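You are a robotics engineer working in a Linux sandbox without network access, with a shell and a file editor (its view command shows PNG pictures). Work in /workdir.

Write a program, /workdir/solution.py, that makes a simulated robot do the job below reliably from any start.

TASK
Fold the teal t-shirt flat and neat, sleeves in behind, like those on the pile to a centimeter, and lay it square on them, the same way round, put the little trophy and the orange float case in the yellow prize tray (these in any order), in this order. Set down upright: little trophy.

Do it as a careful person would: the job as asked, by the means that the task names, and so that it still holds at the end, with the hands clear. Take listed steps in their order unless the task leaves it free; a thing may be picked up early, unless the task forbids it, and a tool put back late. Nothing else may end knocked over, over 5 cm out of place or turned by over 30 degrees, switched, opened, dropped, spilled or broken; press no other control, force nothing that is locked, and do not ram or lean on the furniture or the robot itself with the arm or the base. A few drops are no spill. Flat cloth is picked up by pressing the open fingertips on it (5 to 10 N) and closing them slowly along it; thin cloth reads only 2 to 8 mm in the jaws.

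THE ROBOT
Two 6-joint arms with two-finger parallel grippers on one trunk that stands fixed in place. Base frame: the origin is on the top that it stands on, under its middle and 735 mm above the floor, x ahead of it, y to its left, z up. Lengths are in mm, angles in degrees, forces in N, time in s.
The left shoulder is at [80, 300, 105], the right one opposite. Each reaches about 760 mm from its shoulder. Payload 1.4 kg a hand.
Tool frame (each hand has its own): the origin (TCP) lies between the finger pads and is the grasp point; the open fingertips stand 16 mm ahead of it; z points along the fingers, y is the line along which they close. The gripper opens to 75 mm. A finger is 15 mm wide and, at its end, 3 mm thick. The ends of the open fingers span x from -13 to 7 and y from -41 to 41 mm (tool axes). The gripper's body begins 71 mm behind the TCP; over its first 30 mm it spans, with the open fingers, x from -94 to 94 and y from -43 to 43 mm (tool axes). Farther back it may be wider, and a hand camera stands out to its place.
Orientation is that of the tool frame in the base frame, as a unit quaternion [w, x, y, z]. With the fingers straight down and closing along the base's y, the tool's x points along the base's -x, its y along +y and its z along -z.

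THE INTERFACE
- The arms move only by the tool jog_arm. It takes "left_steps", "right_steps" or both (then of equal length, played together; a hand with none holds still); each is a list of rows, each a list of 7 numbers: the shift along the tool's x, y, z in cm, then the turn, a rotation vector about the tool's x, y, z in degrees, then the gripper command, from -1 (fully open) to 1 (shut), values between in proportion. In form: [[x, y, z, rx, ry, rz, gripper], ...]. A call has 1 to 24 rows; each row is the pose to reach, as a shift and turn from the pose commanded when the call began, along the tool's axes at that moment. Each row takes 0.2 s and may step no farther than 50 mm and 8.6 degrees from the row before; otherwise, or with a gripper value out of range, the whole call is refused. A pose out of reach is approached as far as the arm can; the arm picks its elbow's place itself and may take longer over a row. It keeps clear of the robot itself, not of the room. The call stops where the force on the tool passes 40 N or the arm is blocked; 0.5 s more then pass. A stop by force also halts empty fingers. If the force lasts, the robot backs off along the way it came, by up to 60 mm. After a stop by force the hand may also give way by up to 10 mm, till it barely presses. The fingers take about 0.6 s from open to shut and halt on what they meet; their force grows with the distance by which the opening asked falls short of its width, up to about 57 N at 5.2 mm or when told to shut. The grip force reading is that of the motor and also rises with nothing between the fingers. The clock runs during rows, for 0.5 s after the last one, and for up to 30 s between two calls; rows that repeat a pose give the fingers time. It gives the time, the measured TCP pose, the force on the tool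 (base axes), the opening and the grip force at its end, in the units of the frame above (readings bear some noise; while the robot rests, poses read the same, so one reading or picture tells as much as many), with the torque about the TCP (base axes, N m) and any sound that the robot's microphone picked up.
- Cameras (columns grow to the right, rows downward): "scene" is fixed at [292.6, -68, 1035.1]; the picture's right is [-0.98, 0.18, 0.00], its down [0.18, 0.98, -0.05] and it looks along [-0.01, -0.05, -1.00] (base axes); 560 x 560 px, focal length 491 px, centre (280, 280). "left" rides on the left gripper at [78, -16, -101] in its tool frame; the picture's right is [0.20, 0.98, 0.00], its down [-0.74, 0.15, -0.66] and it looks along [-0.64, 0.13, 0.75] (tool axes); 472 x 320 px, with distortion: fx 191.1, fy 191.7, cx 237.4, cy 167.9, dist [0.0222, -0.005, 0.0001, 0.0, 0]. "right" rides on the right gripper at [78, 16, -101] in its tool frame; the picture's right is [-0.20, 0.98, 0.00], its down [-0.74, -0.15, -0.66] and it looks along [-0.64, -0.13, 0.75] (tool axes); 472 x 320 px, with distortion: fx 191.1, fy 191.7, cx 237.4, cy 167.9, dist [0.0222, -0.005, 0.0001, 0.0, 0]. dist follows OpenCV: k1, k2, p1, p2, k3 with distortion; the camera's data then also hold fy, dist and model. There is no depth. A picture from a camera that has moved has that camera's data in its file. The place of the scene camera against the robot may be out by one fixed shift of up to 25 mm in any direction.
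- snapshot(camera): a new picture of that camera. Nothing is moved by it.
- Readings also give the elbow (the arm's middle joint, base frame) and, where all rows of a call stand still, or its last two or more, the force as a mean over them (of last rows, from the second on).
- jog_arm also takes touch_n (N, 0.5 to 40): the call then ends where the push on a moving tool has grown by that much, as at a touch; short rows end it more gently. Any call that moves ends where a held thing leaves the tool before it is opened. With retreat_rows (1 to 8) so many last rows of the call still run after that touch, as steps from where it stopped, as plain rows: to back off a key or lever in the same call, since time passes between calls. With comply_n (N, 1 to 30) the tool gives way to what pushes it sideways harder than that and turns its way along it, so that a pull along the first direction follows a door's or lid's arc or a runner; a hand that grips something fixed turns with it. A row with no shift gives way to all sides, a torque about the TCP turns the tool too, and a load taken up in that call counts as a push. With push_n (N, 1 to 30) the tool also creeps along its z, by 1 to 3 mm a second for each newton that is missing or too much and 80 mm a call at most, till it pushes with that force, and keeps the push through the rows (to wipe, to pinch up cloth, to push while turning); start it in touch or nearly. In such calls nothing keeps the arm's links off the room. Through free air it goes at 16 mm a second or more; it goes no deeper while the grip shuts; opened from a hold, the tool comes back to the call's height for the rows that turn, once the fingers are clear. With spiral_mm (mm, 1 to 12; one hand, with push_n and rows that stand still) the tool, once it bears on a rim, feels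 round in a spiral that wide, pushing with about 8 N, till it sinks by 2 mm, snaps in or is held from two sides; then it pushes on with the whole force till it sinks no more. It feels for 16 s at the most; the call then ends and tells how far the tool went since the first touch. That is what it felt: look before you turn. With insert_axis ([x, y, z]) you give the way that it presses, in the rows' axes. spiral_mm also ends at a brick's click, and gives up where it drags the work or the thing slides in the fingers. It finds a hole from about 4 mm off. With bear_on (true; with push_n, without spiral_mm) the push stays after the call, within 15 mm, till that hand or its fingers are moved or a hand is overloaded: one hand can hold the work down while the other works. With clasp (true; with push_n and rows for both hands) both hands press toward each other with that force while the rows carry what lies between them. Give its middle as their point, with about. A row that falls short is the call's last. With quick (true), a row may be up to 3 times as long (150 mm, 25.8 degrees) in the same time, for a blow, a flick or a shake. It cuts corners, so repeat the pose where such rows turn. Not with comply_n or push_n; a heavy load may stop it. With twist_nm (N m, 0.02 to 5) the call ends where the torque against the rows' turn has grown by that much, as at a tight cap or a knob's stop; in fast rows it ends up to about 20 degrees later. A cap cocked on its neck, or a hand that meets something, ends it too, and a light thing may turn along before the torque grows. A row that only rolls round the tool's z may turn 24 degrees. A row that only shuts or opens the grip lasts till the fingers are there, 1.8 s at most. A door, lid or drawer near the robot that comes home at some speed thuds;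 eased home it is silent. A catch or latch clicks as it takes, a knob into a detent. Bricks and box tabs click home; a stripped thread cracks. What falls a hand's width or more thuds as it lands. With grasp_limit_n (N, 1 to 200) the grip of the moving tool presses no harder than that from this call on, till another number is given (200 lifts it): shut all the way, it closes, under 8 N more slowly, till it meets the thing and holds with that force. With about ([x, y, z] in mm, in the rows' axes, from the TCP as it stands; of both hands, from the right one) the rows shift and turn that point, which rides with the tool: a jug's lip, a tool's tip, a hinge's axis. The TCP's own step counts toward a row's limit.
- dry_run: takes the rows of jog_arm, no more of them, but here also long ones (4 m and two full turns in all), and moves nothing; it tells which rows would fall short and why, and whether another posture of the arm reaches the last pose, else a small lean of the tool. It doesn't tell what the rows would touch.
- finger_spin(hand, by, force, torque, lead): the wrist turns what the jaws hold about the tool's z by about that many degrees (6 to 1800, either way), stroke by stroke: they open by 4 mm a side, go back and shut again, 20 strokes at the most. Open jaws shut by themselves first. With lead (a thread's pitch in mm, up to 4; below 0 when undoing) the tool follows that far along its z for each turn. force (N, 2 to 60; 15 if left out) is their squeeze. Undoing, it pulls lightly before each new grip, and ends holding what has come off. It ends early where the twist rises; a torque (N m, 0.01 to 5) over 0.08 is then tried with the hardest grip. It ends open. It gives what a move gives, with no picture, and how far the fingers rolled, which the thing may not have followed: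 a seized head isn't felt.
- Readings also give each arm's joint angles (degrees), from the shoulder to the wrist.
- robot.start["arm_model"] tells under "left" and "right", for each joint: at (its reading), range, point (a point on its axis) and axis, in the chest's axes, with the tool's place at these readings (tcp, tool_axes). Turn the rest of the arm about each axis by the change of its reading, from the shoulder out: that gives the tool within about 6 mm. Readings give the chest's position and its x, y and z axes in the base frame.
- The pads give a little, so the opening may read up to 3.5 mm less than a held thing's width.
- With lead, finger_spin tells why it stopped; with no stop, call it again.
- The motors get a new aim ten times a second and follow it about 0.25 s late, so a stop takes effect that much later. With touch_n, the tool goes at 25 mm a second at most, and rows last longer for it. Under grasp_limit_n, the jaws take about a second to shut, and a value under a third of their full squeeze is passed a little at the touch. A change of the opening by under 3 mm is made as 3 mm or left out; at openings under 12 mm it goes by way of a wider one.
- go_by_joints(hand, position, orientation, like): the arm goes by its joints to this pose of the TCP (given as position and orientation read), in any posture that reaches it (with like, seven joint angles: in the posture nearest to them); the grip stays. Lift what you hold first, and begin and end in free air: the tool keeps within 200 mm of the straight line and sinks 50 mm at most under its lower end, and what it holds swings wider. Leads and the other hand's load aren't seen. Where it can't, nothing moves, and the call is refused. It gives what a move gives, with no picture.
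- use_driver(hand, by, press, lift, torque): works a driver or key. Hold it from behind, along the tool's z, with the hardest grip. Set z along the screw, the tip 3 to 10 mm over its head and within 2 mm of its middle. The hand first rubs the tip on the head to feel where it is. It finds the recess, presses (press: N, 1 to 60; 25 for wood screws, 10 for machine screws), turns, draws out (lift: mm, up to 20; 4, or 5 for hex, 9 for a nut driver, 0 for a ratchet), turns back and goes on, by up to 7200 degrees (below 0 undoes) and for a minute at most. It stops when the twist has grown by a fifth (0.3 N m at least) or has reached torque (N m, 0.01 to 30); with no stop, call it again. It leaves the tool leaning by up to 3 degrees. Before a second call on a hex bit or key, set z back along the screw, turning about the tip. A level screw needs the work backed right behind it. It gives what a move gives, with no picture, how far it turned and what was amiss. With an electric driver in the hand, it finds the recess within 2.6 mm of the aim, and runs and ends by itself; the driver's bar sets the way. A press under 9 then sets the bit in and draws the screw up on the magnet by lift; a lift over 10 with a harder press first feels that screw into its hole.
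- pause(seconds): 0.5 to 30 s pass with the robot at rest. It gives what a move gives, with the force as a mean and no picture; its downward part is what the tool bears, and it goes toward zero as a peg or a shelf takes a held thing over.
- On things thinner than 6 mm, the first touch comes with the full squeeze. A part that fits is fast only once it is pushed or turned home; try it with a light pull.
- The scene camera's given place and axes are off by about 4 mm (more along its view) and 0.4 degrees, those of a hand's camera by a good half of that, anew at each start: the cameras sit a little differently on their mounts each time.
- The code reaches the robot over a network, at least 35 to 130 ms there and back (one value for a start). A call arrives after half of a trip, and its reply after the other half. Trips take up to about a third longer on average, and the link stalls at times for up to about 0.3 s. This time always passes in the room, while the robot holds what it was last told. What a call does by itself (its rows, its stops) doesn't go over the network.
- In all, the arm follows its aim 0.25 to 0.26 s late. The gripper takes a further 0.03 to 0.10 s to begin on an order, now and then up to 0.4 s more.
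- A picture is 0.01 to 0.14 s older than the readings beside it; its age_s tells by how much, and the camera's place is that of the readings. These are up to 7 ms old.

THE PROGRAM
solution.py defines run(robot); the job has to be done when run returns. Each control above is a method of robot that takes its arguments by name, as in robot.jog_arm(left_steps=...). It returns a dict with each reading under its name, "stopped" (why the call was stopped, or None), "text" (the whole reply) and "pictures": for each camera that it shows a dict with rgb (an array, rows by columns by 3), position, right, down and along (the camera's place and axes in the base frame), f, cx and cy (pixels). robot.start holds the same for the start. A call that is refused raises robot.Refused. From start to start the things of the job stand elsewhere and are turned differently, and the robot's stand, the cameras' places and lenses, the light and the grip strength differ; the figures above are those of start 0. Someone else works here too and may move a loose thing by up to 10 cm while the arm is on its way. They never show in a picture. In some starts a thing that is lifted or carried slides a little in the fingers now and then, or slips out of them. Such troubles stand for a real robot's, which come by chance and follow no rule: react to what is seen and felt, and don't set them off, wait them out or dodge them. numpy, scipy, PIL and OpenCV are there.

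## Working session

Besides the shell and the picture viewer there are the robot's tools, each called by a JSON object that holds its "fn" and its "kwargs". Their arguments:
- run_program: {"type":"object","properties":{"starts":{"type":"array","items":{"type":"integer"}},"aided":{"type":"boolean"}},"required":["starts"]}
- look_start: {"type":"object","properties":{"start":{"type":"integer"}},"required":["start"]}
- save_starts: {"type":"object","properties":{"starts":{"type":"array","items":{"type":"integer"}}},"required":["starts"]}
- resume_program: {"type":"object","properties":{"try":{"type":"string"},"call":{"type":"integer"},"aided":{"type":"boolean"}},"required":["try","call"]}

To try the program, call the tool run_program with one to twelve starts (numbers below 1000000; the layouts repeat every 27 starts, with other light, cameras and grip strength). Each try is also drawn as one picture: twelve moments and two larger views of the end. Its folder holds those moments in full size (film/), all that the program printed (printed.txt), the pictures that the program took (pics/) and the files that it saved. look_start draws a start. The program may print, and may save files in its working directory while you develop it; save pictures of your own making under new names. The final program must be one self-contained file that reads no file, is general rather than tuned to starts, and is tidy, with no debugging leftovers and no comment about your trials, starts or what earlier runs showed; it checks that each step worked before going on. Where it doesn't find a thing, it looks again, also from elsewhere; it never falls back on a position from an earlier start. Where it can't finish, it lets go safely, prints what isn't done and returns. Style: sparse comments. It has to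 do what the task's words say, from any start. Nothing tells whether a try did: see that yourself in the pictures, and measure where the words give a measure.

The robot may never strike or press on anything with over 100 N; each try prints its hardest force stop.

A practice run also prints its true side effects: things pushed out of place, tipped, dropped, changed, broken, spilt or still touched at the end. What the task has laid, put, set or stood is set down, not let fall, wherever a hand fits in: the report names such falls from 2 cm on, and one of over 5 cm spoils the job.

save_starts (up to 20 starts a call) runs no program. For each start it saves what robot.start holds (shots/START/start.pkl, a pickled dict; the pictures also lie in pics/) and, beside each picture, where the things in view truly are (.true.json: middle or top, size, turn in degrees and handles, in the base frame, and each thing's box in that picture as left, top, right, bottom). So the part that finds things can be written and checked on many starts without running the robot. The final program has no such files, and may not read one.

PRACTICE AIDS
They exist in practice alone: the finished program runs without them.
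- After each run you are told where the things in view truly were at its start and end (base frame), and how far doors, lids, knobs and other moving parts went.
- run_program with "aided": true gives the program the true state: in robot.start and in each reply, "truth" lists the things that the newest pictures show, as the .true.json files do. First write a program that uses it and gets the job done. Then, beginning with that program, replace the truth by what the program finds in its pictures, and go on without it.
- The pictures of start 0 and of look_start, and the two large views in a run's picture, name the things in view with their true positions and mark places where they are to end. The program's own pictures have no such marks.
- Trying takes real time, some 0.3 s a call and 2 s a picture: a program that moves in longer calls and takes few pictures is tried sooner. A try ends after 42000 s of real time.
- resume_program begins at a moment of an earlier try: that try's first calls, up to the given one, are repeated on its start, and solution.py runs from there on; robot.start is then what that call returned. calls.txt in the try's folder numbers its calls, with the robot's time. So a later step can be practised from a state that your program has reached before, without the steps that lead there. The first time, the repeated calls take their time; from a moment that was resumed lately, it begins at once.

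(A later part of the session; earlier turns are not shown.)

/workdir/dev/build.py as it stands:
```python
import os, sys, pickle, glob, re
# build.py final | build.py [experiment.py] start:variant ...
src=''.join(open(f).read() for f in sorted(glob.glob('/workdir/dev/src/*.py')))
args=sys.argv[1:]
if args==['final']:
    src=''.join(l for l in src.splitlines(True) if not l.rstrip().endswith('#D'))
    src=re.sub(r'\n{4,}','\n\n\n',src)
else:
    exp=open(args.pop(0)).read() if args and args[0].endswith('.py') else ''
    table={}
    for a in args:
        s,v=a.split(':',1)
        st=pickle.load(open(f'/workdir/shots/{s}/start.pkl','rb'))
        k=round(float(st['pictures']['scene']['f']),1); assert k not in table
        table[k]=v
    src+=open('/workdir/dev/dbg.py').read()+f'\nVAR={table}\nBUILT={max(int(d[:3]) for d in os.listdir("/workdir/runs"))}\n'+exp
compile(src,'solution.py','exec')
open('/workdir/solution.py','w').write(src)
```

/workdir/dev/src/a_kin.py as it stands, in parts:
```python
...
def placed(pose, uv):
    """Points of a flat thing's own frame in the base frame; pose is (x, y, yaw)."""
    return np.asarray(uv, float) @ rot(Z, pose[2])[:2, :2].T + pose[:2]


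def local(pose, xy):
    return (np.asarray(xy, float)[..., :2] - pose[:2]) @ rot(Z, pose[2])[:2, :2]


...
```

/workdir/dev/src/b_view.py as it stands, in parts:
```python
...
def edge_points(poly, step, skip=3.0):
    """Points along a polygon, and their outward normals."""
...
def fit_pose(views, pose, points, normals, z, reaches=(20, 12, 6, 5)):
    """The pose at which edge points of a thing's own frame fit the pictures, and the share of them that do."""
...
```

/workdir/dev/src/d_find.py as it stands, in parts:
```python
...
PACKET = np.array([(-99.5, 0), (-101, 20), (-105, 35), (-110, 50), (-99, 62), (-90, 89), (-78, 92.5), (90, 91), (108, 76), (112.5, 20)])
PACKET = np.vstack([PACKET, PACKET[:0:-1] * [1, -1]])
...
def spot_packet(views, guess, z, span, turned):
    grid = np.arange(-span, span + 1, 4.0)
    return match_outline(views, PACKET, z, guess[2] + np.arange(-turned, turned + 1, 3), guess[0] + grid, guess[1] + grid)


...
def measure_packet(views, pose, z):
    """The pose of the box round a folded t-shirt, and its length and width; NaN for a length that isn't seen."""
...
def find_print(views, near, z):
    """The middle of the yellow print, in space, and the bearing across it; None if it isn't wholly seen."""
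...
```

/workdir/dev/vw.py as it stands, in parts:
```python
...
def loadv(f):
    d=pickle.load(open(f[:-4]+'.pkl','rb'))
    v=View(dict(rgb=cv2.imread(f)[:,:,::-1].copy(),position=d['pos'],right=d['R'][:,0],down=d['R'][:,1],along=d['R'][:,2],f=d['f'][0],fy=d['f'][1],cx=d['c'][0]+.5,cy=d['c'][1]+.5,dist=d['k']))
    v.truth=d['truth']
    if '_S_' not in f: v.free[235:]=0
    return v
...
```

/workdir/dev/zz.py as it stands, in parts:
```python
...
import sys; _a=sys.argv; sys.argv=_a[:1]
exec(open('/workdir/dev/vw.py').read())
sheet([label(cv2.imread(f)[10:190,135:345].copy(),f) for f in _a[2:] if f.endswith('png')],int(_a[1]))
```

```bash
cd /workdir; cat dev/lib.py; cat > /tmp/tp.py <<'E'
import sys,glob; _a=sys.argv; sys.argv=_a[:1]
exec(open('/workdir/dev/vw.py').read())
import time
for r in sorted(glob.glob('/workdir/runs/022_*')):
    fs=sorted(glob.glob(r+'/v/0[2-5]_l*.png'))
    vs=[loadv(f) for f in fs]
    if not vs: continue
    tr=[t for v in vs for t in v.truth if t['name'].startswith('folded')]
    t=max(tr,key=lambda t:t['centre'][2]); true=np.r_[t['centre'][:2],t['yaw']-90]
    t0=time.time()
    score,pile=spot_packet(vs[:2],np.array([400,400,0]),27,300,36)
    p2,share=fit_pose(vs,pile,*edge_points(PACKET,5),(8,27),(24,14,10))
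    t1=time.time()
    pr=find_print(vs,np.r_[placed(p2,[45,0]),p2[2]],43)
    try: m=measure_packet(vs,p2,(8,27)); m=(local(true,m[0]),round(m[0][2]-true[2],1),m[1])
    except Trouble as e: m=e
    print(r[-8:],true,'score',round(score,2),local(true,pile),round(pile[2]-true[2],1),'fit',local(true,p2),round(p2[2]-true[2],1),round(share,2),'print',None if pr is None else (local(true,pr),round(pr[2]-true[2],1)),m,round(t1-t0,1))
E
python3 /tmp/tp.py
```

```text
import pickle, json, glob, os, sys, time
for _f in sorted(glob.glob('/workdir/dev/src/*.py')): exec(open(_f).read())
np.set_printoptions(precision=1,suppress=True,linewidth=200)
def start(s): return pickle.load(open(f'/workdir/shots/{s}/start.pkl','rb'))
def things(s):
    th={}
    for c in ['scene','left','right']:
        for t in json.load(open(f'/workdir/shots/{s}/pics/000_{c}.true.json'))['things']:
            n=t['name']
            if n.startswith('folded'): n='pile_top' if t['centre'][2]>20 else 'pile_low'
            th[n]=t
    return th
def true_pose(t):
    c=np.array(t['own_corners'])[:,:2]; n=np.array(t['neck'])[:2]
    u=(c[0]+c[1])/2-n; v=(c[3]-c[2])+(c[0]-c[1]); 
    d=u/np.linalg.norm(u)+2*np.array([v[1],-v[0]])/np.linalg.norm(v)
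    yaw=np.degrees(np.arctan2(d[1],d[0]))
    m=(c.sum(0)+n)/5-rot([0,0,1],yaw)[:2,:2]@[(434*2+88*2)/5,0]
    return np.r_[m,yaw]
def loadpic(path):
    p=json.load(open(path.replace('.png','.json')))
    p['rgb']=cv2.imread(path)[:,:,::-1].copy()
    return pTraceback (most recent call last):
  File "/tmp/tp.py", line 14, in <module>
    pr=find_print(vs,np.r_[placed(p2,[45,0]),p2[2]],43)
  File "<string>", line 218, in find_print
NameError: name 'log' is not defined
```

```bash
cd /workdir; sed -i 's/^import time$/import time; log=lambda *a:None; FAKE=0/' /tmp/tp.py; python3 /tmp/tp.py
```

```text
2_start0 [414. 431.   7.] score 1.24 [-1.9  1.2] -1.0 fit [1.  2.6] 0.6 0.97 print (array([37.1, -3.1]), np.float64(0.8)) (array([2.3, 2.8]), np.float64(0.4), array([221. , 185.5])) 0.2
_start12 [352. 287.   6.] score 1.2 [-0.3 -3. ] 0.0 fit [-0.6 -1.9] 1.2 0.81 print (array([35.9, -5. ]), np.float64(1.7)) (array([ 0.2, -2. ]), np.float64(1.2), array([221.3, 184.7])) 0.1
_start15 [396. 266.  16.] score 1.25 [-4.4 -0.8] -1.0 fit [-0.1 -2.4] 1.1 0.82 print (array([35.9, -4.4]), np.float64(1.1)) (array([ 1.3, -3. ]), np.float64(0.7), array([220. , 184.4])) 0.2
_start16 [287. 323.  -1.] score 0.94 [-2.9 -3.1] 1.0 fit [-0.   0.4] 0.9 0.83 print (array([35.8, -4.3]), np.float64(0.4)) (array([1.6, 0. ]), np.float64(0.3), array([219.7, 181.8])) 0.2
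2_start2 [340. 391.  16.] score 1.27 [-0.8 -2.9] -1.0 fit [-0.1 -1.2] 0.6 0.92 print (array([36.8, -7.5]), np.float64(0.7)) (array([-0.4,  1.8]), np.float64(1.4), array([222.5, 190.1])) 0.2
_start20 [514. 445.  -2.] score 1.03 [-10.1   2.6] 2.0 fit [0.3 2. ] 0.7 0.92 print None (array([1.5, 2.5]), np.float64(0.2), array([222.2, 187.3])) 0.1
_start22 [429. 322.   6.] score 1.19 [-1.2 -1.9] 0.0 fit [ 1.7 -0.4] 0.5 0.81 print (array([38.1, -3.8]), np.float64(0.8)) (array([ 2.4, -0.5]), np.float64(0.9), array([220.9, 184.6])) 0.2
_start25 [286. 328.   9.] score 1.01 [-1.3  4.3] 3.0 fit [-2.1  2.6] 0.8 0.9 print (array([35.6, -0.6]), np.float64(0.4)) (array([-0.9,  1.8]), np.float64(1.0), array([221.1, 187.1])) 0.2
_start26 [430. 357.  17.] score 1.09 [-2.2 -0.4] -2.0 fit [ 1.  -1.2] 0.2 0.9 print (array([38.7, -4.3]), np.float64(0.5)) (array([ 1.8, -1.2]), np.float64(0.5), array([220.8, 184.9])) 0.2
2_start6 [430. 260.  -2.] score 0.94 [-5.9 -4.2] -1.0 fit [ 0.2 -3.3] 0.7 0.81 print None (array([ 1. , -2.9]), np.float64(1.4), array([221.3, 184.7])) 0.2
2_start7 [482. 328. -22.] score 1.25 [-3.4  3. ] 1.0 fit [0.4 1.6] 0.1 0.91 print (array([39.6, -2.4]), np.float64(0.3)) (array([1.2, 2. ]), np.float64(-0.0), array([222.3, 187.3])) 0.1
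2_start9 [442. 454.   7.] score 1.05 [-5.7  2.7] -1.0 fit [-0.1  1.6] 1.0 0.94 print (array([39. , -2.8]), np.float64(2.2)) (array([1.3, 4.8]), np.float64(0.9), array([220.2, 191.7])) 0.2
```

```bash
cd /workdir; python3 dev/build.py "6:dict(apex=(80,42))" "7:dict(apex=(110,60))" "9:dict(lift=105)" "12:dict(lift=160)" "15:dict(pull=0)" "16:dict(press=2)" "20:dict(press=4.5)" "25:dict(top=58)" "26:dict(top=76)" && for s in 0 7 20; do python3 dev/fake.py $s | grep -i "fake\|not done\|calls\|error"; done
```

```text
Not done, the t-shirt: the print was not seen
0 calls 162 t 243
Not done, the t-shirt: the print was not seen
7 calls 162 t 243
Not done, the t-shirt: the print was not seen
20 calls 162 t 245
```

{"fn": "run_program", "kwargs": {"starts": [0,2,6,7,9,12,15,16,20,22,25,26], "aided": true}}

```text
start 0: the program ran to its end; ended at 287 s after 276 calls; force stops 0; side effects: none; picture: runs/025_start0/film.png
truly, at the start (base frame, mm): teal t-shirt middle [355.0, 32.0, 2.0], its own corners (two of the hem, then the upper outer ends) [[582.0, 204.0, 2.0], [590.0, -129.0, 2.0], [246.0, -223.0, 3.0], [234.0, 281.0, 3.0]], the middle of its top edge [152.0, 27.0, 2.0], 100% lying open; little trophy middle [573.0, -215.0, 26.0], turned 122.0 degrees; derby tray top [319.0, -295.0, 4.0], turned 68.0 degrees; orange float case middle [505.0, -306.0, 11.0], turned 144.0 degrees; folded teal t-shirt middle [414.0, 431.0, 31.0], turned 97.0 degrees; folded teal t-shirt middle [414.0, 424.0, 10.0], turned 94.0 degrees; yellow prize tray middle [319.0, -295.0, 14.0], turned 68.0 degrees; spoon case middle [392.0, 607.0, 8.0], turned 82.0 degrees; jig case middle [482.0, 610.0, 8.0], turned 96.0 degrees; flat box left side middle [399.0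, 691.0, 2.0], turned to 0.0 degrees (shut 90.0, open 0.0); flat box left front ear middle [495.0, 691.0, 2.0], turned to -0.0 degrees (shut 90.0, open 0.0)
truly, at the end (base frame, mm): teal t-shirt middle [436.0, 432.0, 56.0], its own corners (two of the hem, then the upper outer ends) [[356.0, 374.0, 51.0], [346.0, 445.0, 54.0], [413.0, 386.0, 59.0], [444.0, 442.0, 46.0]], the middle of its top edge [333.0, 415.0, 47.0], 28% lying open; little trophy middle [296.0, -288.0, 30.0], turned 75.0 degrees; derby tray top [319.0, -295.0, 4.0], turned 68.0 degrees; orange float case middle [340.0, -304.0, 15.0], turned 164.0 degrees; folded teal t-shirt middle [414.0, 431.0, 31.0], turned 97.0 degrees; yellow prize tray middle [319.0, -295.0, 14.0], turned 68.0 degrees; folded teal t-shirt middle [414.0, 424.0, 10.0], turned 94.0 degrees; jig case middle [482.0, 610.0, 8.0], turned 96.0 degrees
truly, parts that move: flat box left side turns from 90 (shut) to 0 (open) degrees: 0 at the start, 0 to 0 on the way, 0 at the end; flat box left front ear turns from 90 (shut) to 0 (open) degrees: -0 at the start, -0 to -0 on the way, -0 at the end; flat box lid turns from 90 (shut) to 0 (open) degrees: -0 at the start, -0 to -0 on the way, -0 at the end; flat box lid flap turns from 90 (shut) to 0 (open) degrees: 0 at the start, 0 to 0 on the way, 0 at the end; flat box left back ear turns from 90 (shut) to 0 (open) degrees: 0 at the start, 0 to 0 on the way, 0 at the end; flat box left lid wing turns from 90 (shut) to 0 (open) degrees: 0 at the start, 0 to 0 on the way, 0 at the end; flat box back wall turns from 90 (shut) to 0 (open) degrees: -0 at the start, -0 to -0 on the way, -0 at the end; flat box front wall turns from 90 (shut) to 0 (open) degrees: -0 at the start, -0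 to -0 on the way, -0 at the end
Not done, the t-shirt: the print was not seen
Not done, the prize tray: not seen standing in the tray: little trophy

start 2: the program ran to its end; ended at 193 s after 195 calls; force stops 0; side effects: none; picture: runs/025_start2/film.png
truly, at the start (base frame, mm): teal t-shirt middle [380.0, -17.0, 2.0], its own corners (two of the hem, then the upper outer ends) [[616.0, 144.0, 2.0], [607.0, -189.0, 2.0], [258.0, -266.0, 3.0], [272.0, 238.0, 3.0]], the middle of its top edge [177.0, -12.0, 2.0], 100% lying open; little trophy middle [511.0, -269.0, 26.0], turned -44.0 degrees; derby tray top [361.0, -326.0, 4.0], turned 91.0 degrees; orange float case middle [493.0, -370.0, 11.0], turned -48.0 degrees; yellow prize tray middle [361.0, -326.0, 14.0], turned 91.0 degrees; folded teal t-shirt middle [340.0, 391.0, 31.0], turned 106.0 degrees; folded teal t-shirt middle [341.0, 382.0, 10.0], turned 103.0 degrees; spoon case middle [392.0, 557.0, 8.0], turned 82.0 degrees; jig case middle [482.0, 560.0, 8.0], turned 96.0 degrees; flat box left side middle [399.0, 641.0, 2.0], turned to 0.0 degrees (shut 90.0, open 0.0); flat box left front ear middle [495.0, 641.0, 2.0], turned to -0.0 degrees (shut 90.0, open 0.0)
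truly, at the end (base frame, mm): teal t-shirt middle [290.0, 42.0, 7.0], its own corners (two of the hem, then the upper outer ends) [[502.0, 69.0, 13.0], [521.0, -15.0, 14.0], [174.0, 44.0, 38.0], [184.0, 12.0, 13.0]], the middle of its top edge [89.0, 42.0, 2.0], 57% lying open; little trophy middle [329.0, -326.0, 30.0], turned -5.0 degrees; derby tray top [361.0, -326.0, 4.0], turned 91.0 degrees; orange float case middle [385.0, -326.0, 15.0], turned 1.0 degrees; folded teal t-shirt middle [340.0, 391.0, 31.0], turned 106.0 degrees; folded teal t-shirt middle [341.0, 382.0, 10.0], turned 103.0 degrees; yellow prize tray middle [361.0, -326.0, 14.0], turned 91.0 degrees
truly, parts that move: flat box left side turns from 90 (shut) to 0 (open) degrees: 0 at the start, 0 to 0 on the way, 0 at the end; flat box left front ear turns from 90 (shut) to 0 (open) degrees: -0 at the start, -0 to -0 on the way, -0 at the end; flat box left lid wing turns from 90 (shut) to 0 (open) degrees: 0 at the start, 0 to 0 on the way, 0 at the end; flat box lid turns from 90 (shut) to 0 (open) degrees: -0 at the start, -0 to -0 on the way, -0 at the end; flat box lid flap turns from 90 (shut) to 0 (open) degrees: 0 at the start, 0 to 0 on the way, 0 at the end; flat box back wall turns from 90 (shut) to 0 (open) degrees: -0 at the start, -0 to -0 on the way, -0 at the end; flat box right lid wing turns from 90 (shut) to 0 (open) degrees: 0 at the start, 0 to 0 on the way, 0 at the end; flat box left back ear turns from 90 (shut) to 0 (open) degrees: 0 at the start, 0 to 0 on the way, 0 at the end
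Not done, the t-shirt: the t-shirt does not lie as it should
Not done, the prize tray: not seen standing in the tray: little trophy

start 6: the program ran to its end; ended at 284 s after 284 calls; force stops 0; side effects: none; picture: runs/025_start6/film.png
truly, at the start (base frame, mm): teal t-shirt middle [356.0, -110.0, 2.0], its own corners (two of the hem, then the upper outer ends) [[587.0, 57.0, 2.0], [587.0, -276.0, 2.0], [241.0, -362.0, 3.0], [241.0, 142.0, 3.0]], the middle of its top edge [153.0, -110.0, 2.0], 100% lying open; little trophy middle [559.0, -314.0, 26.0], turned -123.0 degrees; derby tray top [349.0, -459.0, 4.0], turned 40.0 degrees; orange float case middle [453.0, -336.0, 11.0], turned -160.0 degrees; folded teal t-shirt middle [430.0, 260.0, 31.0], turned 88.0 degrees; folded teal t-shirt middle [432.0, 259.0, 10.0], turned 85.0 degrees; spoon case middle [392.0, 457.0, 8.0], turned 82.0 degrees; jig case middle [482.0, 460.0, 8.0], turned 96.0 degrees; sinker tin middle [302.0, 455.0, 8.0], turned 90.0 degrees; yellow prize tray middle [349.0, -459.0, 14.0], turned 40.0 degrees; flat box left side middle [399.0, 541.0, 2.0], turned to 0.0 degrees (shut 90.0, open 0.0); flat box left back ear middle [305.0, 541.0, 2.0], turned to 0.0 degrees (shut 90.0, open 0.0); flat box left front ear middle [495.0, 541.0, 2.0], turned to -0.0 degrees (shut 90.0, open 0.0); flat box left lid wing middle [213.0, 551.0, 2.0], turned to 0.0 degrees (shut 90.0, open 0.0); flat box middle [399.0, 655.0, 2.0], turned 90.0 degrees; flat box front wall middle [493.0, 655.0, 2.0], turned to -0.0 degrees (shut 90.0, open 0.0)
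truly, at the end (base frame, mm): teal t-shirt middle [447.0, 251.0, 54.0], its own corners (two of the hem, then the upper outer ends) [[375.0, 222.0, 48.0], [360.0, 274.0, 48.0], [426.0, 204.0, 47.0], [414.0, 281.0, 56.0]], the middle of its top edge [338.0, 259.0, 43.0], 28% lying open; little trophy middle [332.0, -436.0, 30.0], turned -139.0 degrees; derby tray top [349.0, -459.0, 4.0], turned 40.0 degrees; orange float case middle [366.0, -476.0, 15.0], turned 139.0 degrees; flat box left lid wing middle [213.0, 551.0, 2.0], turned to 0.0 degrees (shut 90.0, open 0.0); sinker tin middle [302.0, 455.0, 8.0], turned 90.0 degrees; flat box left back ear middle [305.0, 541.0, 2.0], turned to 0.0 degrees (shut 90.0, open 0.0); yellow prize tray middle [349.0, -459.0, 14.0], turned 40.0 degrees; flat box lid middle [215.0, 655.0, 2.0], turned to -0.0 degrees (shut 90.0, open 0.0); spoon case middle [392.0, 457.0, 8.0], turned 82.0 degrees; flat box left side middle [399.0, 541.0, 2.0], turned to 0.0 degrees (shut 90.0, open 0.0); jig case middle [482.0, 460.0, 8.0], turned 96.0 degrees; folded teal t-shirt middle [430.0, 260.0, 31.0], turned 88.0 degrees; folded teal t-shirt middle [432.0, 259.0, 10.0], turned 85.0 degrees
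truly, parts that move: flat box left side turns from 90 (shut) to 0 (open) degrees: 0 at the start, 0 to 0 on the way, 0 at the end; flat box left back ear turns from 90 (shut) to 0 (open) degrees: 0 at the start, 0 to 0 on the way, 0 at the end; flat box left front ear turns from 90 (shut) to 0 (open) degrees: -0 at the start, -0 to -0 on the way, -0 at the end; flat box left lid wing turns from 90 (shut) to 0 (open) degrees: 0 at the start, 0 to 0 on the way, 0 at the end; flat box front wall turns from 90 (shut) to 0 (open) degrees: -0 at the start, -0 to -0 on the way, -0 at the end; flat box lid turns from 90 (shut) to 0 (open) degrees: -0 at the start, -0 to -0 on the way, -0 at the end; flat box back wall turns from 90 (shut) to 0 (open) degrees: -0 at the start, -0 to -0 on the way, -0 at the end; flat box right lid wing turns from 90 (shut) to 0 (open) degrees: 0 at the start, 0 to 0 on the way, 0 at the end
Not done, the t-shirt: the print was not seen
Not done, the prize tray: not seen standing in the tray: little trophy

start 7: the program ran to its end; ended at 266 s after 261 calls; force stops 0; side effects: none; picture: runs/025_start7/film.png
truly, at the start (base frame, mm): teal t-shirt middle [406.0, -60.0, 2.0], its own corners (two of the hem, then the upper outer ends) [[637.0, 107.0, 2.0], [637.0, -226.0, 2.0], [291.0, -312.0, 3.0], [291.0, 192.0, 3.0]], the middle of its top edge [203.0, -60.0, 2.0], 100% lying open; little trophy middle [521.0, -291.0, 26.0], turned 59.0 degrees; derby tray top [376.0, -390.0, 4.0], turned 80.0 degrees; orange float case middle [518.0, -419.0, 11.0], turned 113.0 degrees; folded teal t-shirt middle [482.0, 328.0, 31.0], turned 68.0 degrees; folded teal t-shirt middle [484.0, 319.0, 10.0], turned 65.0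 degrees; sinker tin middle [352.0, 505.0, 8.0], turned 90.0 degrees; spoon case middle [442.0, 507.0, 8.0], turned 82.0 degrees; jig case middle [532.0, 510.0, 8.0], turned 96.0 degrees; yellow prize tray middle [376.0, -390.0, 14.0], turned 80.0 degrees; flat box left back ear middle [355.0, 591.0, 2.0], turned to 0.0 degrees (shut 90.0, open 0.0); flat box left side middle [449.0, 591.0, 2.0], turned to 0.0 degrees (shut 90.0, open 0.0); flat box left front ear middle [545.0, 591.0, 2.0], turned to -0.0 degrees (shut 90.0, open 0.0); flat box middle [449.0, 705.0, 2.0], turned 90.0 degrees; flat box front wall middle [543.0, 705.0, 2.0], turned to -0.0 degrees (shut 90.0, open 0.0)
truly, at the end (base frame, mm): teal t-shirt middle [506.0, 321.0, 56.0], its own corners (two of the hem, then the upper outer ends) [[415.0, 285.0, 52.0], [435.0, 360.0, 60.0], [494.0, 295.0, 46.0], [472.0, 359.0, 62.0]], the middle of its top edge [405.0, 353.0, 46.0], 27% lying open; little trophy middle [401.0, -394.0, 30.0], turned 78.0 degrees; derby tray top [376.0, -390.0, 4.0], turned 80.0 degrees; orange float case middle [518.0, -419.0, 11.0], turned 113.0 degrees; yellow prize tray middle [376.0, -390.0, 14.0], turned 80.0 degrees; folded teal t-shirt middle [482.0, 328.0, 31.0], turned 68.0 degrees; folded teal t-shirt middle [484.0, 319.0, 10.0], turned 65.0 degrees
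truly, parts that move: flat box left back ear turns from 90 (shut) to 0 (open) degrees: 0 at the start, 0 to 0 on the way, 0 at the end; flat box left side turns from 90 (shut) to 0 (open) degrees: 0 at the start, 0 to 0 on the way, 0 at the end; flat box left front ear turns from 90 (shut) to 0 (open) degrees: -0 at the start, -0 to -0 on the way, -0 at the end; flat box front wall turns from 90 (shut) to 0 (open) degrees: -0 at the start, -0 to -0 on the way, -0 at the end; flat box left lid wing turns from 90 (shut) to 0 (open) degrees: 0 at the start, 0 to 0 on the way, 0 at the end; flat box lid flap turns from 90 (shut) to 0 (open) degrees: 0 at the start, 0 to 0 on the way, 0 at the end; flat box lid turns from 90 (shut) to 0 (open) degrees: -0 at the start, -0 to -0 on the way, -0 at the end; flat box back wall turns from 90 (shut) to 0 (open) degrees: -0 at the start, -0 to -0 on the way, -0 at the end
Not done, the t-shirt: the print was not seen
Not done, the prize tray: not seen standing in the tray: little trophy, orange float case

start 9: the program ran to its end; ended at 235 s after 236 calls; force stops 0; side effects: none; picture: runs/025_start9/film.png
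truly, at the start (base frame, mm): teal t-shirt middle [373.0, 33.0, 2.0], its own corners (two of the hem, then the upper outer ends) [[604.0, 200.0, 2.0], [605.0, -133.0, 2.0], [259.0, -220.0, 3.0], [257.0, 285.0, 3.0]], the middle of its top edge [170.0, 32.0, 2.0], 100% lying open; little trophy middle [473.0, -248.0, 26.0], turned 82.0 degrees; derby tray top [273.0, -283.0, 4.0], turned 84.0 degrees; orange float case middle [562.0, -311.0, 11.0], turned 149.0 degrees; folded teal t-shirt middle [442.0, 454.0, 31.0], turned 97.0 degrees; folded teal t-shirt middle [442.0, 446.0, 10.0], turned 95.0 degrees; yellow prize tray middle [273.0, -283.0, 14.0], turned 84.0 degrees; spoon case middle [442.0, 607.0, 8.0], turned 82.0 degrees; jig case middle [532.0, 610.0, 8.0], turned 96.0 degrees; flat box left side middle [449.0, 691.0, 2.0], turned to 0.0 degrees (shut 90.0, open 0.0); flat box left front ear middle [545.0, 691.0, 2.0], turned to -0.0 degrees (shut 90.0, open 0.0)
truly, at the end (base frame, mm): teal t-shirt middle [468.0, 455.0, 56.0], its own corners (two of the hem, then the upper outer ends) [[387.0, 368.0, 43.0], [384.0, 461.0, 67.0], [437.0, 411.0, 59.0], [488.0, 461.0, 47.0]], the middle of its top edge [357.0, 433.0, 56.0], 27% lying open; little trophy middle [301.0, -287.0, 30.0], turned 91.0 degrees; derby tray top [273.0, -283.0, 4.0], turned 84.0 degrees; orange float case middle [562.0, -311.0, 11.0], turned 149.0 degrees; yellow prize tray middle [273.0, -283.0, 14.0], turned 84.0 degrees; folded teal t-shirt middle [442.0, 454.0, 31.0], turned 98.0 degrees; folded teal t-shirt middle [442.0, 446.0, 10.0], turned 95.0 degrees; jig case middle [532.0, 610.0, 8.0], turned 96.0 degrees
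truly, parts that move: flat box left side turns from 90 (shut) to 0 (open) degrees: 0 at the start, 0 to 0 on the way, 0 at the end; flat box left front ear turns from 90 (shut) to 0 (open) degrees: -0 at the start, -0 to -0 on the way, -0 at the end; flat box left lid wing turns from 90 (shut) to 0 (open) degrees: 0 at the start, 0 to 0 on the way, 0 at the end; flat box left back ear turns from 90 (shut) to 0 (open) degrees: 0 at the start, 0 to 0 on the way, 0 at the end; flat box lid turns from 90 (shut) to 0 (open) degrees: -0 at the start, -0 to -0 on the way, -0 at the end; flat box back wall turns from 90 (shut) to 0 (open) degrees: -0 at the start, -0 to -0 on the way, -0 at the end; flat box lid flap turns from 90 (shut) to 0 (open) degrees: 0 at the start, 0 to 0 on the way, 0 at the end; flat box front wall turns from 90 (shut) to 0 (open) degrees: -0 at the start, -0 to -0 on the way, -0 at the end
Not done, the t-shirt: the print was not seen
Not done, the prize tray: not seen standing in the tray: little trophy, orange float case

start 12: the program ran to its end; ended at 261 s after 257 calls; force stops 0; side effects: none; picture: runs/025_start12/film.png
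truly, at the start (base frame, mm): teal t-shirt middle [344.0, -117.0, 2.0], its own corners (two of the hem, then the upper outer ends) [[572.0, 54.0, 2.0], [579.0, -279.0, 2.0], [234.0, -372.0, 3.0], [224.0, 133.0, 3.0]], the middle of its top edge [141.0, -121.0, 2.0], 100% lying open; little trophy middle [511.0, -324.0, 26.0], turned -59.0 degrees; derby tray top [312.0, -472.0, 4.0], turned 95.0 degrees; orange float case middle [525.0, -456.0, 11.0], turned 95.0 degrees; folded teal t-shirt middle [352.0, 287.0, 31.0], turned 96.0 degrees; folded teal t-shirt middle [352.0, 280.0, 10.0], turned 94.0 degrees; spoon case middle [392.0, 457.0, 8.0], turned 82.0 degrees; sinker tin middle [302.0, 455.0, 8.0], turned 90.0 degrees; jig case middle [482.0, 460.0, 8.0], turned 96.0 degrees; yellow prize tray middle [312.0, -472.0, 14.0], turned 95.0 degrees; flat box left side middle [399.0, 541.0, 2.0], turned to 0.0 degrees (shut 90.0, open 0.0); flat box left back ear middle [305.0, 541.0, 2.0], turned to 0.0 degrees (shut 90.0, open 0.0); flat box left front ear middle [495.0, 541.0, 2.0], turned to -0.0 degrees (shut 90.0, open 0.0); flat box middle [399.0, 655.0, 2.0], turned 90.0 degrees; flat box front wall middle [493.0, 655.0, 2.0], turned to -0.0 degrees (shut 90.0, open 0.0); flat box wall top middle [519.0, 655.0, 2.0], turned to -0.0 degrees (shut 90.0, open 0.0)
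truly, at the end (base frame, mm): teal t-shirt middle [367.0, 288.0, 55.0], its own corners (two of the hem, then the upper outer ends) [[300.0, 228.0, 51.0], [285.0, 304.0, 50.0], [361.0, 252.0, 47.0], [331.0, 324.0, 57.0]], the middle of its top edge [270.0, 284.0, 43.0], 28% lying open; little trophy middle [301.0, -460.0, 30.0], turned -60.0 degrees; derby tray top [312.0, -472.0, 4.0], turned 95.0 degrees; orange float case middle [340.0, -476.0, 15.0], turned 40.0 degrees; yellow prize tray middle [312.0, -472.0, 14.0], turned 95.0 degrees; folded teal t-shirt middle [352.0, 287.0, 31.0], turned 96.0 degrees; folded teal t-shirt middle [352.0, 280.0, 10.0], turned 94.0 degrees; jig case middle [482.0, 460.0, 8.0], turned 96.0 degrees
truly, parts that move: flat box left side turns from 90 (shut) to 0 (open) degrees: 0 at the start, 0 to 0 on the way, 0 at the end; flat box left back ear turns from 90 (shut) to 0 (open) degrees: 0 at the start, 0 to 0 on the way, 0 at the end; flat box left front ear turns from 90 (shut) to 0 (open) degrees: -0 at the start, -0 to -0 on the way, -0 at the end; flat box front wall turns from 90 (shut) to 0 (open) degrees: -0 at the start, -0 to -0 on the way, -0 at the end; flat box wall top turns from 90 (shut) to 0 (open) degrees: -0 at the start, -0 to -0 on the way, -0 at the end; flat box left lid wing turns from 90 (shut) to 0 (open) degrees: 0 at the start, 0 to 0 on the way, 0 at the end; flat box lid turns from 90 (shut) to 0 (open) degrees: -0 at the start, -0 to -0 on the way, -0 at the end; flat box back wall turns from 90 (shut) to 0 (open) degrees: -0 at the start, -0 to -0 on the way, -0 at the end
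Not done, the t-shirt: the print was not seen
Not done, the prize tray: not seen standing in the tray: little trophy

start 15: the program ran to its end; ended at 106 s after 115 calls; force stops 0; side effects: none; picture: runs/025_start15/film.png
truly, at the start (base frame, mm): teal t-shirt middle [314.0, -121.0, 2.0], its own corners (two of the hem, then the upper outer ends) [[545.0, 46.0, 2.0], [546.0, -287.0, 2.0], [200.0, -373.0, 4.0], [199.0, 131.0, 3.0]], the middle of its top edge [111.0, -121.0, 2.0], 100% lying open; little trophy middle [478.0, -362.0, 26.0], turned 72.0 degrees; derby tray top [196.0, -431.0, 4.0], turned 87.0 degrees; orange float case middle [377.0, -485.0, 11.0], turned -107.0 degrees; folded teal t-shirt middle [396.0, 266.0, 31.0], turned 106.0 degrees; folded teal t-shirt middle [397.0, 258.0, 10.0], turned 104.0 degrees; jig case middle [432.0, 460.0, 8.0], turned 96.0 degrees; spoon case middle [342.0, 457.0, 8.0], turned 82.0 degrees; yellow prize tray middle [196.0, -431.0, 14.0], turned 87.0 degrees; flat box left side middle [349.0, 541.0, 2.0], turned to 0.0 degrees (shut 90.0, open 0.0); flat box left front ear middle [445.0, 541.0, 2.0], turned to -0.0 degrees (shut 90.0, open 0.0); flat box front wall middle [443.0, 655.0, 2.0], turned to -0.0 degrees (shut 90.0, open 0.0); flat box middle [349.0, 655.0, 2.0], turned 90.0 degrees; flat box wall top middle [469.0, 655.0, 2.0], turned to -0.0 degrees (shut 90.0, open 0.0); flat box inner wall middle [494.0, 655.0, 2.0], turned to 0.0 degrees (shut 90.0, open 0.0)
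truly, at the end (base frame, mm): teal t-shirt middle [314.0, -121.0, 2.0], its own corners (two of the hem, then the upper outer ends) [[545.0, 46.0, 2.0], [546.0, -287.0, 2.0], [200.0, -373.0, 4.0], [199.0, 131.0, 3.0]], the middle of its top edge [111.0, -121.0, 2.0], 100% lying open; little trophy middle [164.0, -429.0, 30.0], turned 91.0 degrees; derby tray top [196.0, -431.0, 4.0], turned 87.0 degrees; orange float case middle [219.0, -429.0, 15.0], turned -17.0 degrees; yellow prize tray middle [196.0, -431.0, 14.0], turned 87.0 degrees; folded teal t-shirt middle [396.0, 266.0, 31.0], turned 106.0 degrees; folded teal t-shirt middle [397.0, 258.0, 10.0], turned 104.0 degrees
truly, parts that move: flat box left side turns from 90 (shut) to 0 (open) degrees: 0 at the start, 0 to 0 on the way, 0 at the end; flat box left front ear turns from 90 (shut) to 0 (open) degrees: -0 at the start, -0 to -0 on the way, -0 at the end; flat box front wall turns from 90 (shut) to 0 (open) degrees: -0 at the start, -0 to -0 on the way, -0 at the end; flat box wall top turns from 90 (shut) to 0 (open) degrees: -0 at the start, -0 to -0 on the way, -0 at the end; flat box inner wall turns from 90 (shut) to 0 (open) degrees: 0 at the start, 0 to 0 on the way, 0 at the end; flat box left lid wing turns from 90 (shut) to 0 (open) degrees: 0 at the start, 0 to 0 on the way, 0 at the end; flat box left back ear turns from 90 (shut) to 0 (open) degrees: 0 at the start, 0 to 0 on the way, 0 at the end; flat box lid turns from 90 (shut) to 0 (open) degrees: -0 at the start, -0 to -0 on the way, -0 at the end
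Not done, the t-shirt: a move was cut short: out of reach

start 16: the program ran to its end; ended at 251 s after 252 calls; force stops 0; side effects: none; picture: runs/025_start16/film.png
truly, at the start (base frame, mm): teal t-shirt middle [356.0, -60.0, 2.0], its own corners (two of the hem, then the upper outer ends) [[587.0, 107.0, 2.0], [587.0, -226.0, 2.0], [241.0, -312.0, 3.0], [241.0, 192.0, 3.0]], the middle of its top edge [153.0, -60.0, 2.0], 100% lying open; little trophy middle [422.0, -282.0, 26.0], turned 106.0 degrees; derby tray top [270.0, -409.0, 4.0], turned 95.0 degrees; orange float case middle [503.0, -276.0, 11.0], turned 30.0 degrees; folded teal t-shirt middle [287.0, 323.0, 31.0], turned 89.0 degrees; folded teal t-shirt middle [289.0, 322.0, 10.0], turned 86.0 degrees; yellow prize tray middle [270.0, -409.0, 14.0], turned 95.0 degrees; spoon case middle [392.0, 507.0, 8.0], turned 82.0 degrees; sinker tin middle [302.0, 505.0, 8.0], turned 90.0 degrees; jig case middle [482.0, 510.0, 8.0], turned 96.0 degrees; flat box left side middle [399.0, 591.0, 2.0], turned to 0.0 degrees (shut 90.0, open 0.0); flat box left front ear middle [495.0, 591.0, 2.0], turned to -0.0 degrees (shut 90.0, open 0.0); flat box middle [399.0, 705.0, 2.0], turned 90.0 degrees; flat box front wall middle [493.0, 705.0, 2.0], turned to -0.0 degrees (shut 90.0, open 0.0); flat box wall top middle [519.0, 705.0, 2.0], turned to -0.0 degrees (shut 90.0, open 0.0); flat box inner wall middle [544.0, 705.0, 2.0], turned to 0.0 degrees (shut 90.0, open 0.0)
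truly, at the end (base frame, mm): teal t-shirt middle [303.0, 324.0, 55.0], its own corners (two of the hem, then the upper outer ends) [[224.0, 279.0, 48.0], [227.0, 363.0, 53.0], [300.0, 288.0, 46.0], [267.0, 353.0, 56.0]], the middle of its top edge [201.0, 319.0, 45.0], 28% lying open; little trophy middle [249.0, -410.0, 30.0], turned 56.0 degrees; derby tray top [270.0, -409.0, 4.0], turned 95.0 degrees; orange float case middle [298.0, -406.0, 15.0], turned 8.0 degrees; yellow prize tray middle [270.0, -409.0, 14.0], turned 95.0 degrees; folded teal t-shirt middle [287.0, 324.0, 31.0], turned 89.0 degrees; folded teal t-shirt middle [289.0, 322.0, 10.0], turned 86.0 degrees; jig case middle [482.0, 510.0, 8.0], turned 96.0 degrees
truly, parts that move: flat box left side turns from 90 (shut) to 0 (open) degrees: 0 at the start, 0 to 0 on the way, 0 at the end; flat box left front ear turns from 90 (shut) to 0 (open) degrees: -0 at the start, -0 to -0 on the way, -0 at the end; flat box front wall turns from 90 (shut) to 0 (open) degrees: -0 at the start, -0 to -0 on the way, -0 at the end; flat box wall top turns from 90 (shut) to 0 (open) degrees: -0 at the start, -0 to -0 on the way, -0 at the end; flat box inner wall turns from 90 (shut) to 0 (open) degrees: 0 at the start, 0 to 0 on the way, 0 at the end; flat box left lid wing turns from 90 (shut) to 0 (open) degrees: 0 at the start, 0 to 0 on the way, 0 at the end; flat box left back ear turns from 90 (shut) to 0 (open) degrees: 0 at the start, 0 to 0 on the way, 0 at the end; flat box lid flap turns from 90 (shut) to 0 (open) degrees: 0 at the start, 0 to 0 on the way, 0 at the end
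Not done, the t-shirt: the print was not seen

start 20: the program ran to its end; ended at 364 s after 324 calls; force stops 0; side effects: none; picture: runs/025_start20/film.png
truly, at the start (base frame, mm): teal t-shirt middle [369.0, 33.0, 2.0], its own corners (two of the hem, then the upper outer ends) [[597.0, 205.0, 2.0], [604.0, -128.0, 2.0], [260.0, -222.0, 3.0], [248.0, 283.0, 3.0]], the middle of its top edge [166.0, 28.0, 2.0], 100% lying open; little trophy middle [464.0, -251.0, 26.0], turned 54.0 degrees; derby tray top [350.0, -281.0, 4.0], turned 88.0 degrees; orange float case middle [537.0, -281.0, 11.0], turned -127.0 degrees; yellow prize tray middle [350.0, -281.0, 14.0], turned 88.0 degrees; folded teal t-shirt middle [514.0, 445.0, 31.0], turned 88.0 degrees; folded teal t-shirt middle [515.0, 444.0, 10.0], turned 85.0 degrees; spoon case middle [442.0, 607.0, 8.0], turned 82.0 degrees; jig case middle [532.0, 610.0, 8.0], turned 96.0 degrees; flat box left side middle [449.0, 691.0, 2.0], turned to 0.0 degrees (shut 90.0, open 0.0); flat box left front ear middle [545.0, 691.0, 2.0], turned to -0.0 degrees (shut 90.0, open 0.0)
truly, at the end (base frame, mm): teal t-shirt middle [537.0, 436.0, 55.0], its own corners (two of the hem, then the upper outer ends) [[457.0, 397.0, 48.0], [459.0, 472.0, 50.0], [503.0, 397.0, 55.0], [515.0, 465.0, 46.0]], the middle of its top edge [428.0, 425.0, 43.0], 27% lying open; little trophy middle [380.0, -280.0, 30.0], turned 93.0 degrees; derby tray top [350.0, -281.0, 4.0], turned 88.0 degrees; orange float case middle [609.0, -277.0, 11.0], turned -104.0 degrees; yellow prize tray middle [350.0, -281.0, 14.0], turned 88.0 degrees; folded teal t-shirt middle [514.0, 445.0, 31.0], turned 88.0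 degrees; folded teal t-shirt middle [515.0, 444.0, 10.0], turned 85.0 degrees
truly, parts that move: flat box left side turns from 90 (shut) to 0 (open) degrees: 0 at the start, 0 to 0 on the way, 0 at the end; flat box left front ear turns from 90 (shut) to 0 (open) degrees: -0 at the start, -0 to -0 on the way, -0 at the end; flat box left lid wing turns from 90 (shut) to 0 (open) degrees: 0 at the start, 0 to 0 on the way, 0 at the end; flat box left back ear turns from 90 (shut) to 0 (open) degrees: 0 at the start, 0 to 0 on the way, 0 at the end; flat box lid turns from 90 (shut) to 0 (open) degrees: -0 at the start, -0 to -0 on the way, -0 at the end; flat box back wall turns from 90 (shut) to 0 (open) degrees: -0 at the start, -0 to -0 on the way, -0 at the end; flat box lid flap turns from 90 (shut) to 0 (open) degrees: 0 at the start, 0 to 0 on the way, 0 at the end; flat box front wall turns from 90 (shut) to 0 (open) degrees: -0 at the start, -0 to -0 on the way, -0 at the end
Not done, the t-shirt: the print was not seen
Not done, the prize tray: not seen standing in the tray: orange float case

start 22: the program ran to its end; ended at 256 s after 249 calls; force stops 0; side effects: none; picture: runs/025_start22/film.png
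truly, at the start (base frame, mm): teal t-shirt middle [356.0, -60.0, 2.0], its own corners (two of the hem, then the upper outer ends) [[587.0, 107.0, 2.0], [587.0, -226.0, 2.0], [241.0, -312.0, 3.0], [241.0, 192.0, 3.0]], the middle of its top edge [153.0, -60.0, 2.0], 100% lying open; little trophy middle [410.0, -284.0, 26.0], turned -33.0 degrees; derby tray top [340.0, -401.0, 4.0], turned 94.0 degrees; orange float case middle [563.0, -421.0, 11.0], turned -57.0 degrees; folded teal t-shirt middle [429.0, 322.0, 31.0], turned 96.0 degrees; folded teal t-shirt middle [429.0, 315.0, 10.0], turned 93.0 degrees; spoon case middle [392.0, 507.0, 8.0], turned 82.0 degrees; jig case middle [482.0, 510.0, 8.0], turned 96.0 degrees; sinker tin middle [302.0, 505.0, 8.0], turned 90.0 degrees; yellow prize tray middle [340.0, -401.0, 14.0], turned 94.0 degrees; flat box left side middle [399.0, 591.0, 2.0], turned to 0.0 degrees (shut 90.0, open 0.0); flat box left front ear middle [495.0, 591.0, 2.0], turned to -0.0 degrees (shut 90.0, open 0.0); flat box middle [399.0, 705.0, 2.0], turned 90.0 degrees; flat box front wall middle [493.0, 705.0, 2.0], turned to -0.0 degrees (shut 90.0, open 0.0); flat box wall top middle [519.0, 705.0, 2.0], turned to -0.0 degrees (shut 90.0, open 0.0); flat box inner wall middle [544.0, 705.0, 2.0], turned to 0.0 degrees (shut 90.0, open 0.0)
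truly, at the end (base frame, mm): teal t-shirt middle [455.0, 279.0, 46.0], its own corners (two of the hem, then the upper outer ends) [[434.0, 165.0, 10.0], [384.0, 181.0, 10.0], [423.0, 261.0, 51.0], [403.0, 255.0, 52.0]], the middle of its top edge [353.0, 292.0, 49.0], 33% lying open; little trophy middle [361.0, -399.0, 30.0], turned -104.0 degrees; derby tray top [340.0, -401.0, 4.0], turned 94.0 degrees; orange float case middle [563.0, -421.0, 11.0], turned -57.0 degrees; yellow prize tray middle [340.0, -401.0, 14.0], turned 94.0 degrees; folded teal t-shirt middle [429.0, 322.0, 31.0], turned 96.0 degrees; folded teal t-shirt middle [429.0, 315.0, 10.0], turned 93.0 degrees
truly, parts that move: flat box left side turns from 90 (shut) to 0 (open) degrees: 0 at the start, 0 to 0 on the way, 0 at the end; flat box left front ear turns from 90 (shut) to 0 (open) degrees: -0 at the start, -0 to -0 on the way, -0 at the end; flat box front wall turns from 90 (shut) to 0 (open) degrees: -0 at the start, -0 to -0 on the way, -0 at the end; flat box wall top turns from 90 (shut) to 0 (open) degrees: -0 at the start, -0 to -0 on the way, -0 at the end; flat box inner wall turns from 90 (shut) to 0 (open) degrees: 0 at the start, 0 to 0 on the way, 0 at the end; flat box left lid wing turns from 90 (shut) to 0 (open) degrees: 0 at the start, 0 to 0 on the way, 0 at the end; flat box lid turns from 90 (shut) to 0 (open) degrees: -0 at the start, -0 to -0 on the way, -0 at the end; flat box lid flap turns from 90 (shut) to 0 (open) degrees: 0 at the start, 0 to 0 on the way, 0 at the end
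Not done, the t-shirt: the print was not seen
Not done, the prize tray: not seen standing in the tray: little trophy, orange float case

start 25: the program ran to its end; ended at 257 s after 255 calls; force stops 0; side effects: none; picture: runs/025_start25/film.png
truly, at the start (base frame, mm): teal t-shirt middle [306.0, -60.0, 2.0], its own corners (two of the hem, then the upper outer ends) [[537.0, 107.0, 2.0], [537.0, -226.0, 2.0], [191.0, -312.0, 3.0], [191.0, 192.0, 3.0]], the middle of its top edge [103.0, -60.0, 2.0], 100% lying open; little trophy middle [387.0, -324.0, 26.0], turned 96.0 degrees; derby tray top [233.0, -408.0, 4.0], turned 84.0 degrees; orange float case middle [515.0, -294.0, 11.0], turned 125.0 degrees; folded teal t-shirt middle [286.0, 328.0, 31.0], turned 99.0 degrees; folded teal t-shirt middle [286.0, 320.0, 10.0], turned 96.0 degrees; yellow prize tray middle [233.0, -408.0, 14.0], turned 84.0 degrees; jig case middle [432.0, 510.0, 8.0], turned 96.0 degrees; spoon case middle [342.0, 507.0, 8.0], turned 82.0 degrees; flat box left front ear middle [445.0, 591.0, 2.0], turned to -0.0 degrees (shut 90.0, open 0.0); flat box left side middle [349.0, 591.0, 2.0], turned to 0.0 degrees (shut 90.0, open 0.0); flat box front wall middle [443.0, 705.0, 2.0], turned to -0.0 degrees (shut 90.0, open 0.0); flat box middle [349.0, 705.0, 2.0], turned 90.0 degrees; flat box wall top middle [469.0, 705.0, 2.0], turned to -0.0 degrees (shut 90.0, open 0.0); flat box inner wall middle [494.0, 705.0, 2.0], turned to 0.0 degrees (shut 90.0, open 0.0)
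truly, at the end (base frame, mm): teal t-shirt middle [313.0, 306.0, 48.0], its own corners (two of the hem, then the upper outer ends) [[238.0, 227.0, 47.0], [217.0, 373.0, 44.0], [326.0, 299.0, 52.0], [286.0, 284.0, 47.0]], the middle of its top edge [213.0, 290.0, 51.0], 30% lying open; little trophy middle [266.0, -409.0, 30.0], turned 84.0 degrees; derby tray top [232.0, -408.0, 4.0], turned 84.0 degrees; orange float case middle [217.0, -402.0, 15.0], turned 175.0 degrees; yellow prize tray middle [232.0, -408.0, 14.0], turned 84.0 degrees; folded teal t-shirt middle [284.0, 331.0, 31.0], turned 101.0 degrees; spoon case middle [342.0, 507.0, 8.0], turned 82.0 degrees; folded teal t-shirt middle [286.0, 320.0, 10.0], turned 96.0 degrees; jig case middle [432.0, 510.0, 8.0], turned 96.0 degrees
truly, parts that move: flat box left front ear turns from 90 (shut) to 0 (open) degrees: -0 at the start, -0 to -0 on the way, -0 at the end; flat box left side turns from 90 (shut) to 0 (open) degrees: 0 at the start, 0 to 0 on the way, 0 at the end; flat box front wall turns from 90 (shut) to 0 (open) degrees: -0 at the start, -0 to -0 on the way, -0 at the end; flat box wall top turns from 90 (shut) to 0 (open) degrees: -0 at the start, -0 to -0 on the way, -0 at the end; flat box inner wall turns from 90 (shut) to 0 (open) degrees: 0 at the start, 0 to 0 on the way, 0 at the end; flat box left lid wing turns from 90 (shut) to 0 (open) degrees: 0 at the start, 0 to 0 on the way, 0 at the end; flat box left back ear turns from 90 (shut) to 0 (open) degrees: 0 at the start, 0 to 0 on the way, 0 at the end; flat box lid turns from 90 (shut) to 0 (open) degrees: -0 at the start, -0 to -0 on the way, -0 at the end
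Not done, the t-shirt: the print was not seen

start 26: the program ran to its end; ended at 253 s after 247 calls; force stops 0; side effects: none; picture: runs/025_start26/film.png
truly, at the start (base frame, mm): teal t-shirt middle [335.0, -17.0, 2.0], its own corners (two of the hem, then the upper outer ends) [[567.0, 149.0, 2.0], [566.0, -184.0, 2.0], [220.0, -269.0, 3.0], [221.0, 236.0, 3.0]], the middle of its top edge [132.0, -17.0, 2.0], 100% lying open; little trophy middle [398.0, -285.0, 26.0], turned 104.0 degrees; derby tray top [224.0, -353.0, 4.0], turned 90.0 degrees; orange float case middle [523.0, -210.0, 11.0], turned 91.0 degrees; folded teal t-shirt middle [430.0, 357.0, 31.0], turned 107.0 degrees; folded teal t-shirt middle [431.0, 349.0, 10.0], turned 104.0 degrees; yellow prize tray middle [224.0, -353.0, 14.0], turned 90.0 degrees; spoon case middle [392.0, 557.0, 8.0], turned 82.0 degrees; jig case middle [482.0, 560.0, 8.0], turned 96.0 degrees; flat box left side middle [399.0, 641.0, 2.0], turned to 0.0 degrees (shut 90.0, open 0.0); flat box left front ear middle [495.0, 641.0, 2.0], turned to -0.0 degrees (shut 90.0, open 0.0)
truly, at the end (base frame, mm): teal t-shirt middle [464.0, 318.0, 45.0], its own corners (two of the hem, then the upper outer ends) [[465.0, 174.0, 10.0], [402.0, 219.0, 39.0], [428.0, 311.0, 53.0], [454.0, 283.0, 48.0]], the middle of its top edge [368.0, 312.0, 51.0], 32% lying open; little trophy middle [245.0, -352.0, 30.0], turned 75.0 degrees; derby tray top [224.0, -353.0, 4.0], turned 90.0 degrees; orange float case middle [188.0, -327.0, 21.0], turned -173.0 degrees; yellow prize tray middle [224.0, -353.0, 14.0], turned 90.0 degrees; folded teal t-shirt middle [430.0, 357.0, 31.0], turned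 107.0 degrees; folded teal t-shirt middle [431.0, 349.0, 10.0], turned 104.0 degrees
truly, parts that move: flat box left side turns from 90 (shut) to 0 (open) degrees: 0 at the start, 0 to 0 on the way, 0 at the end; flat box left front ear turns from 90 (shut) to 0 (open) degrees: -0 at the start, -0 to -0 on the way, -0 at the end; flat box lid flap turns from 90 (shut) to 0 (open) degrees: 0 at the start, 0 to 0 on the way, 0 at the end; flat box left lid wing turns from 90 (shut) to 0 (open) degrees: 0 at the start, 0 to 0 on the way, 0 at the end; flat box left back ear turns from 90 (shut) to 0 (open) degrees: 0 at the start, 0 to 0 on the way, 0 at the end; flat box lid turns from 90 (shut) to 0 (open) degrees: -0 at the start, -0 to -0 on the way, -0 at the end; flat box back wall turns from 90 (shut) to 0 (open) degrees: -0 at the start, -0 to -0 on the way, -0 at the end; flat box right lid wing turns from 90 (shut) to 0 (open) degrees: 0 at the start, 0 to 0 on the way, 0 at the end
Not done, the t-shirt: the print was not seen
Not done, the prize tray: not seen standing in the tray: orange float case
```

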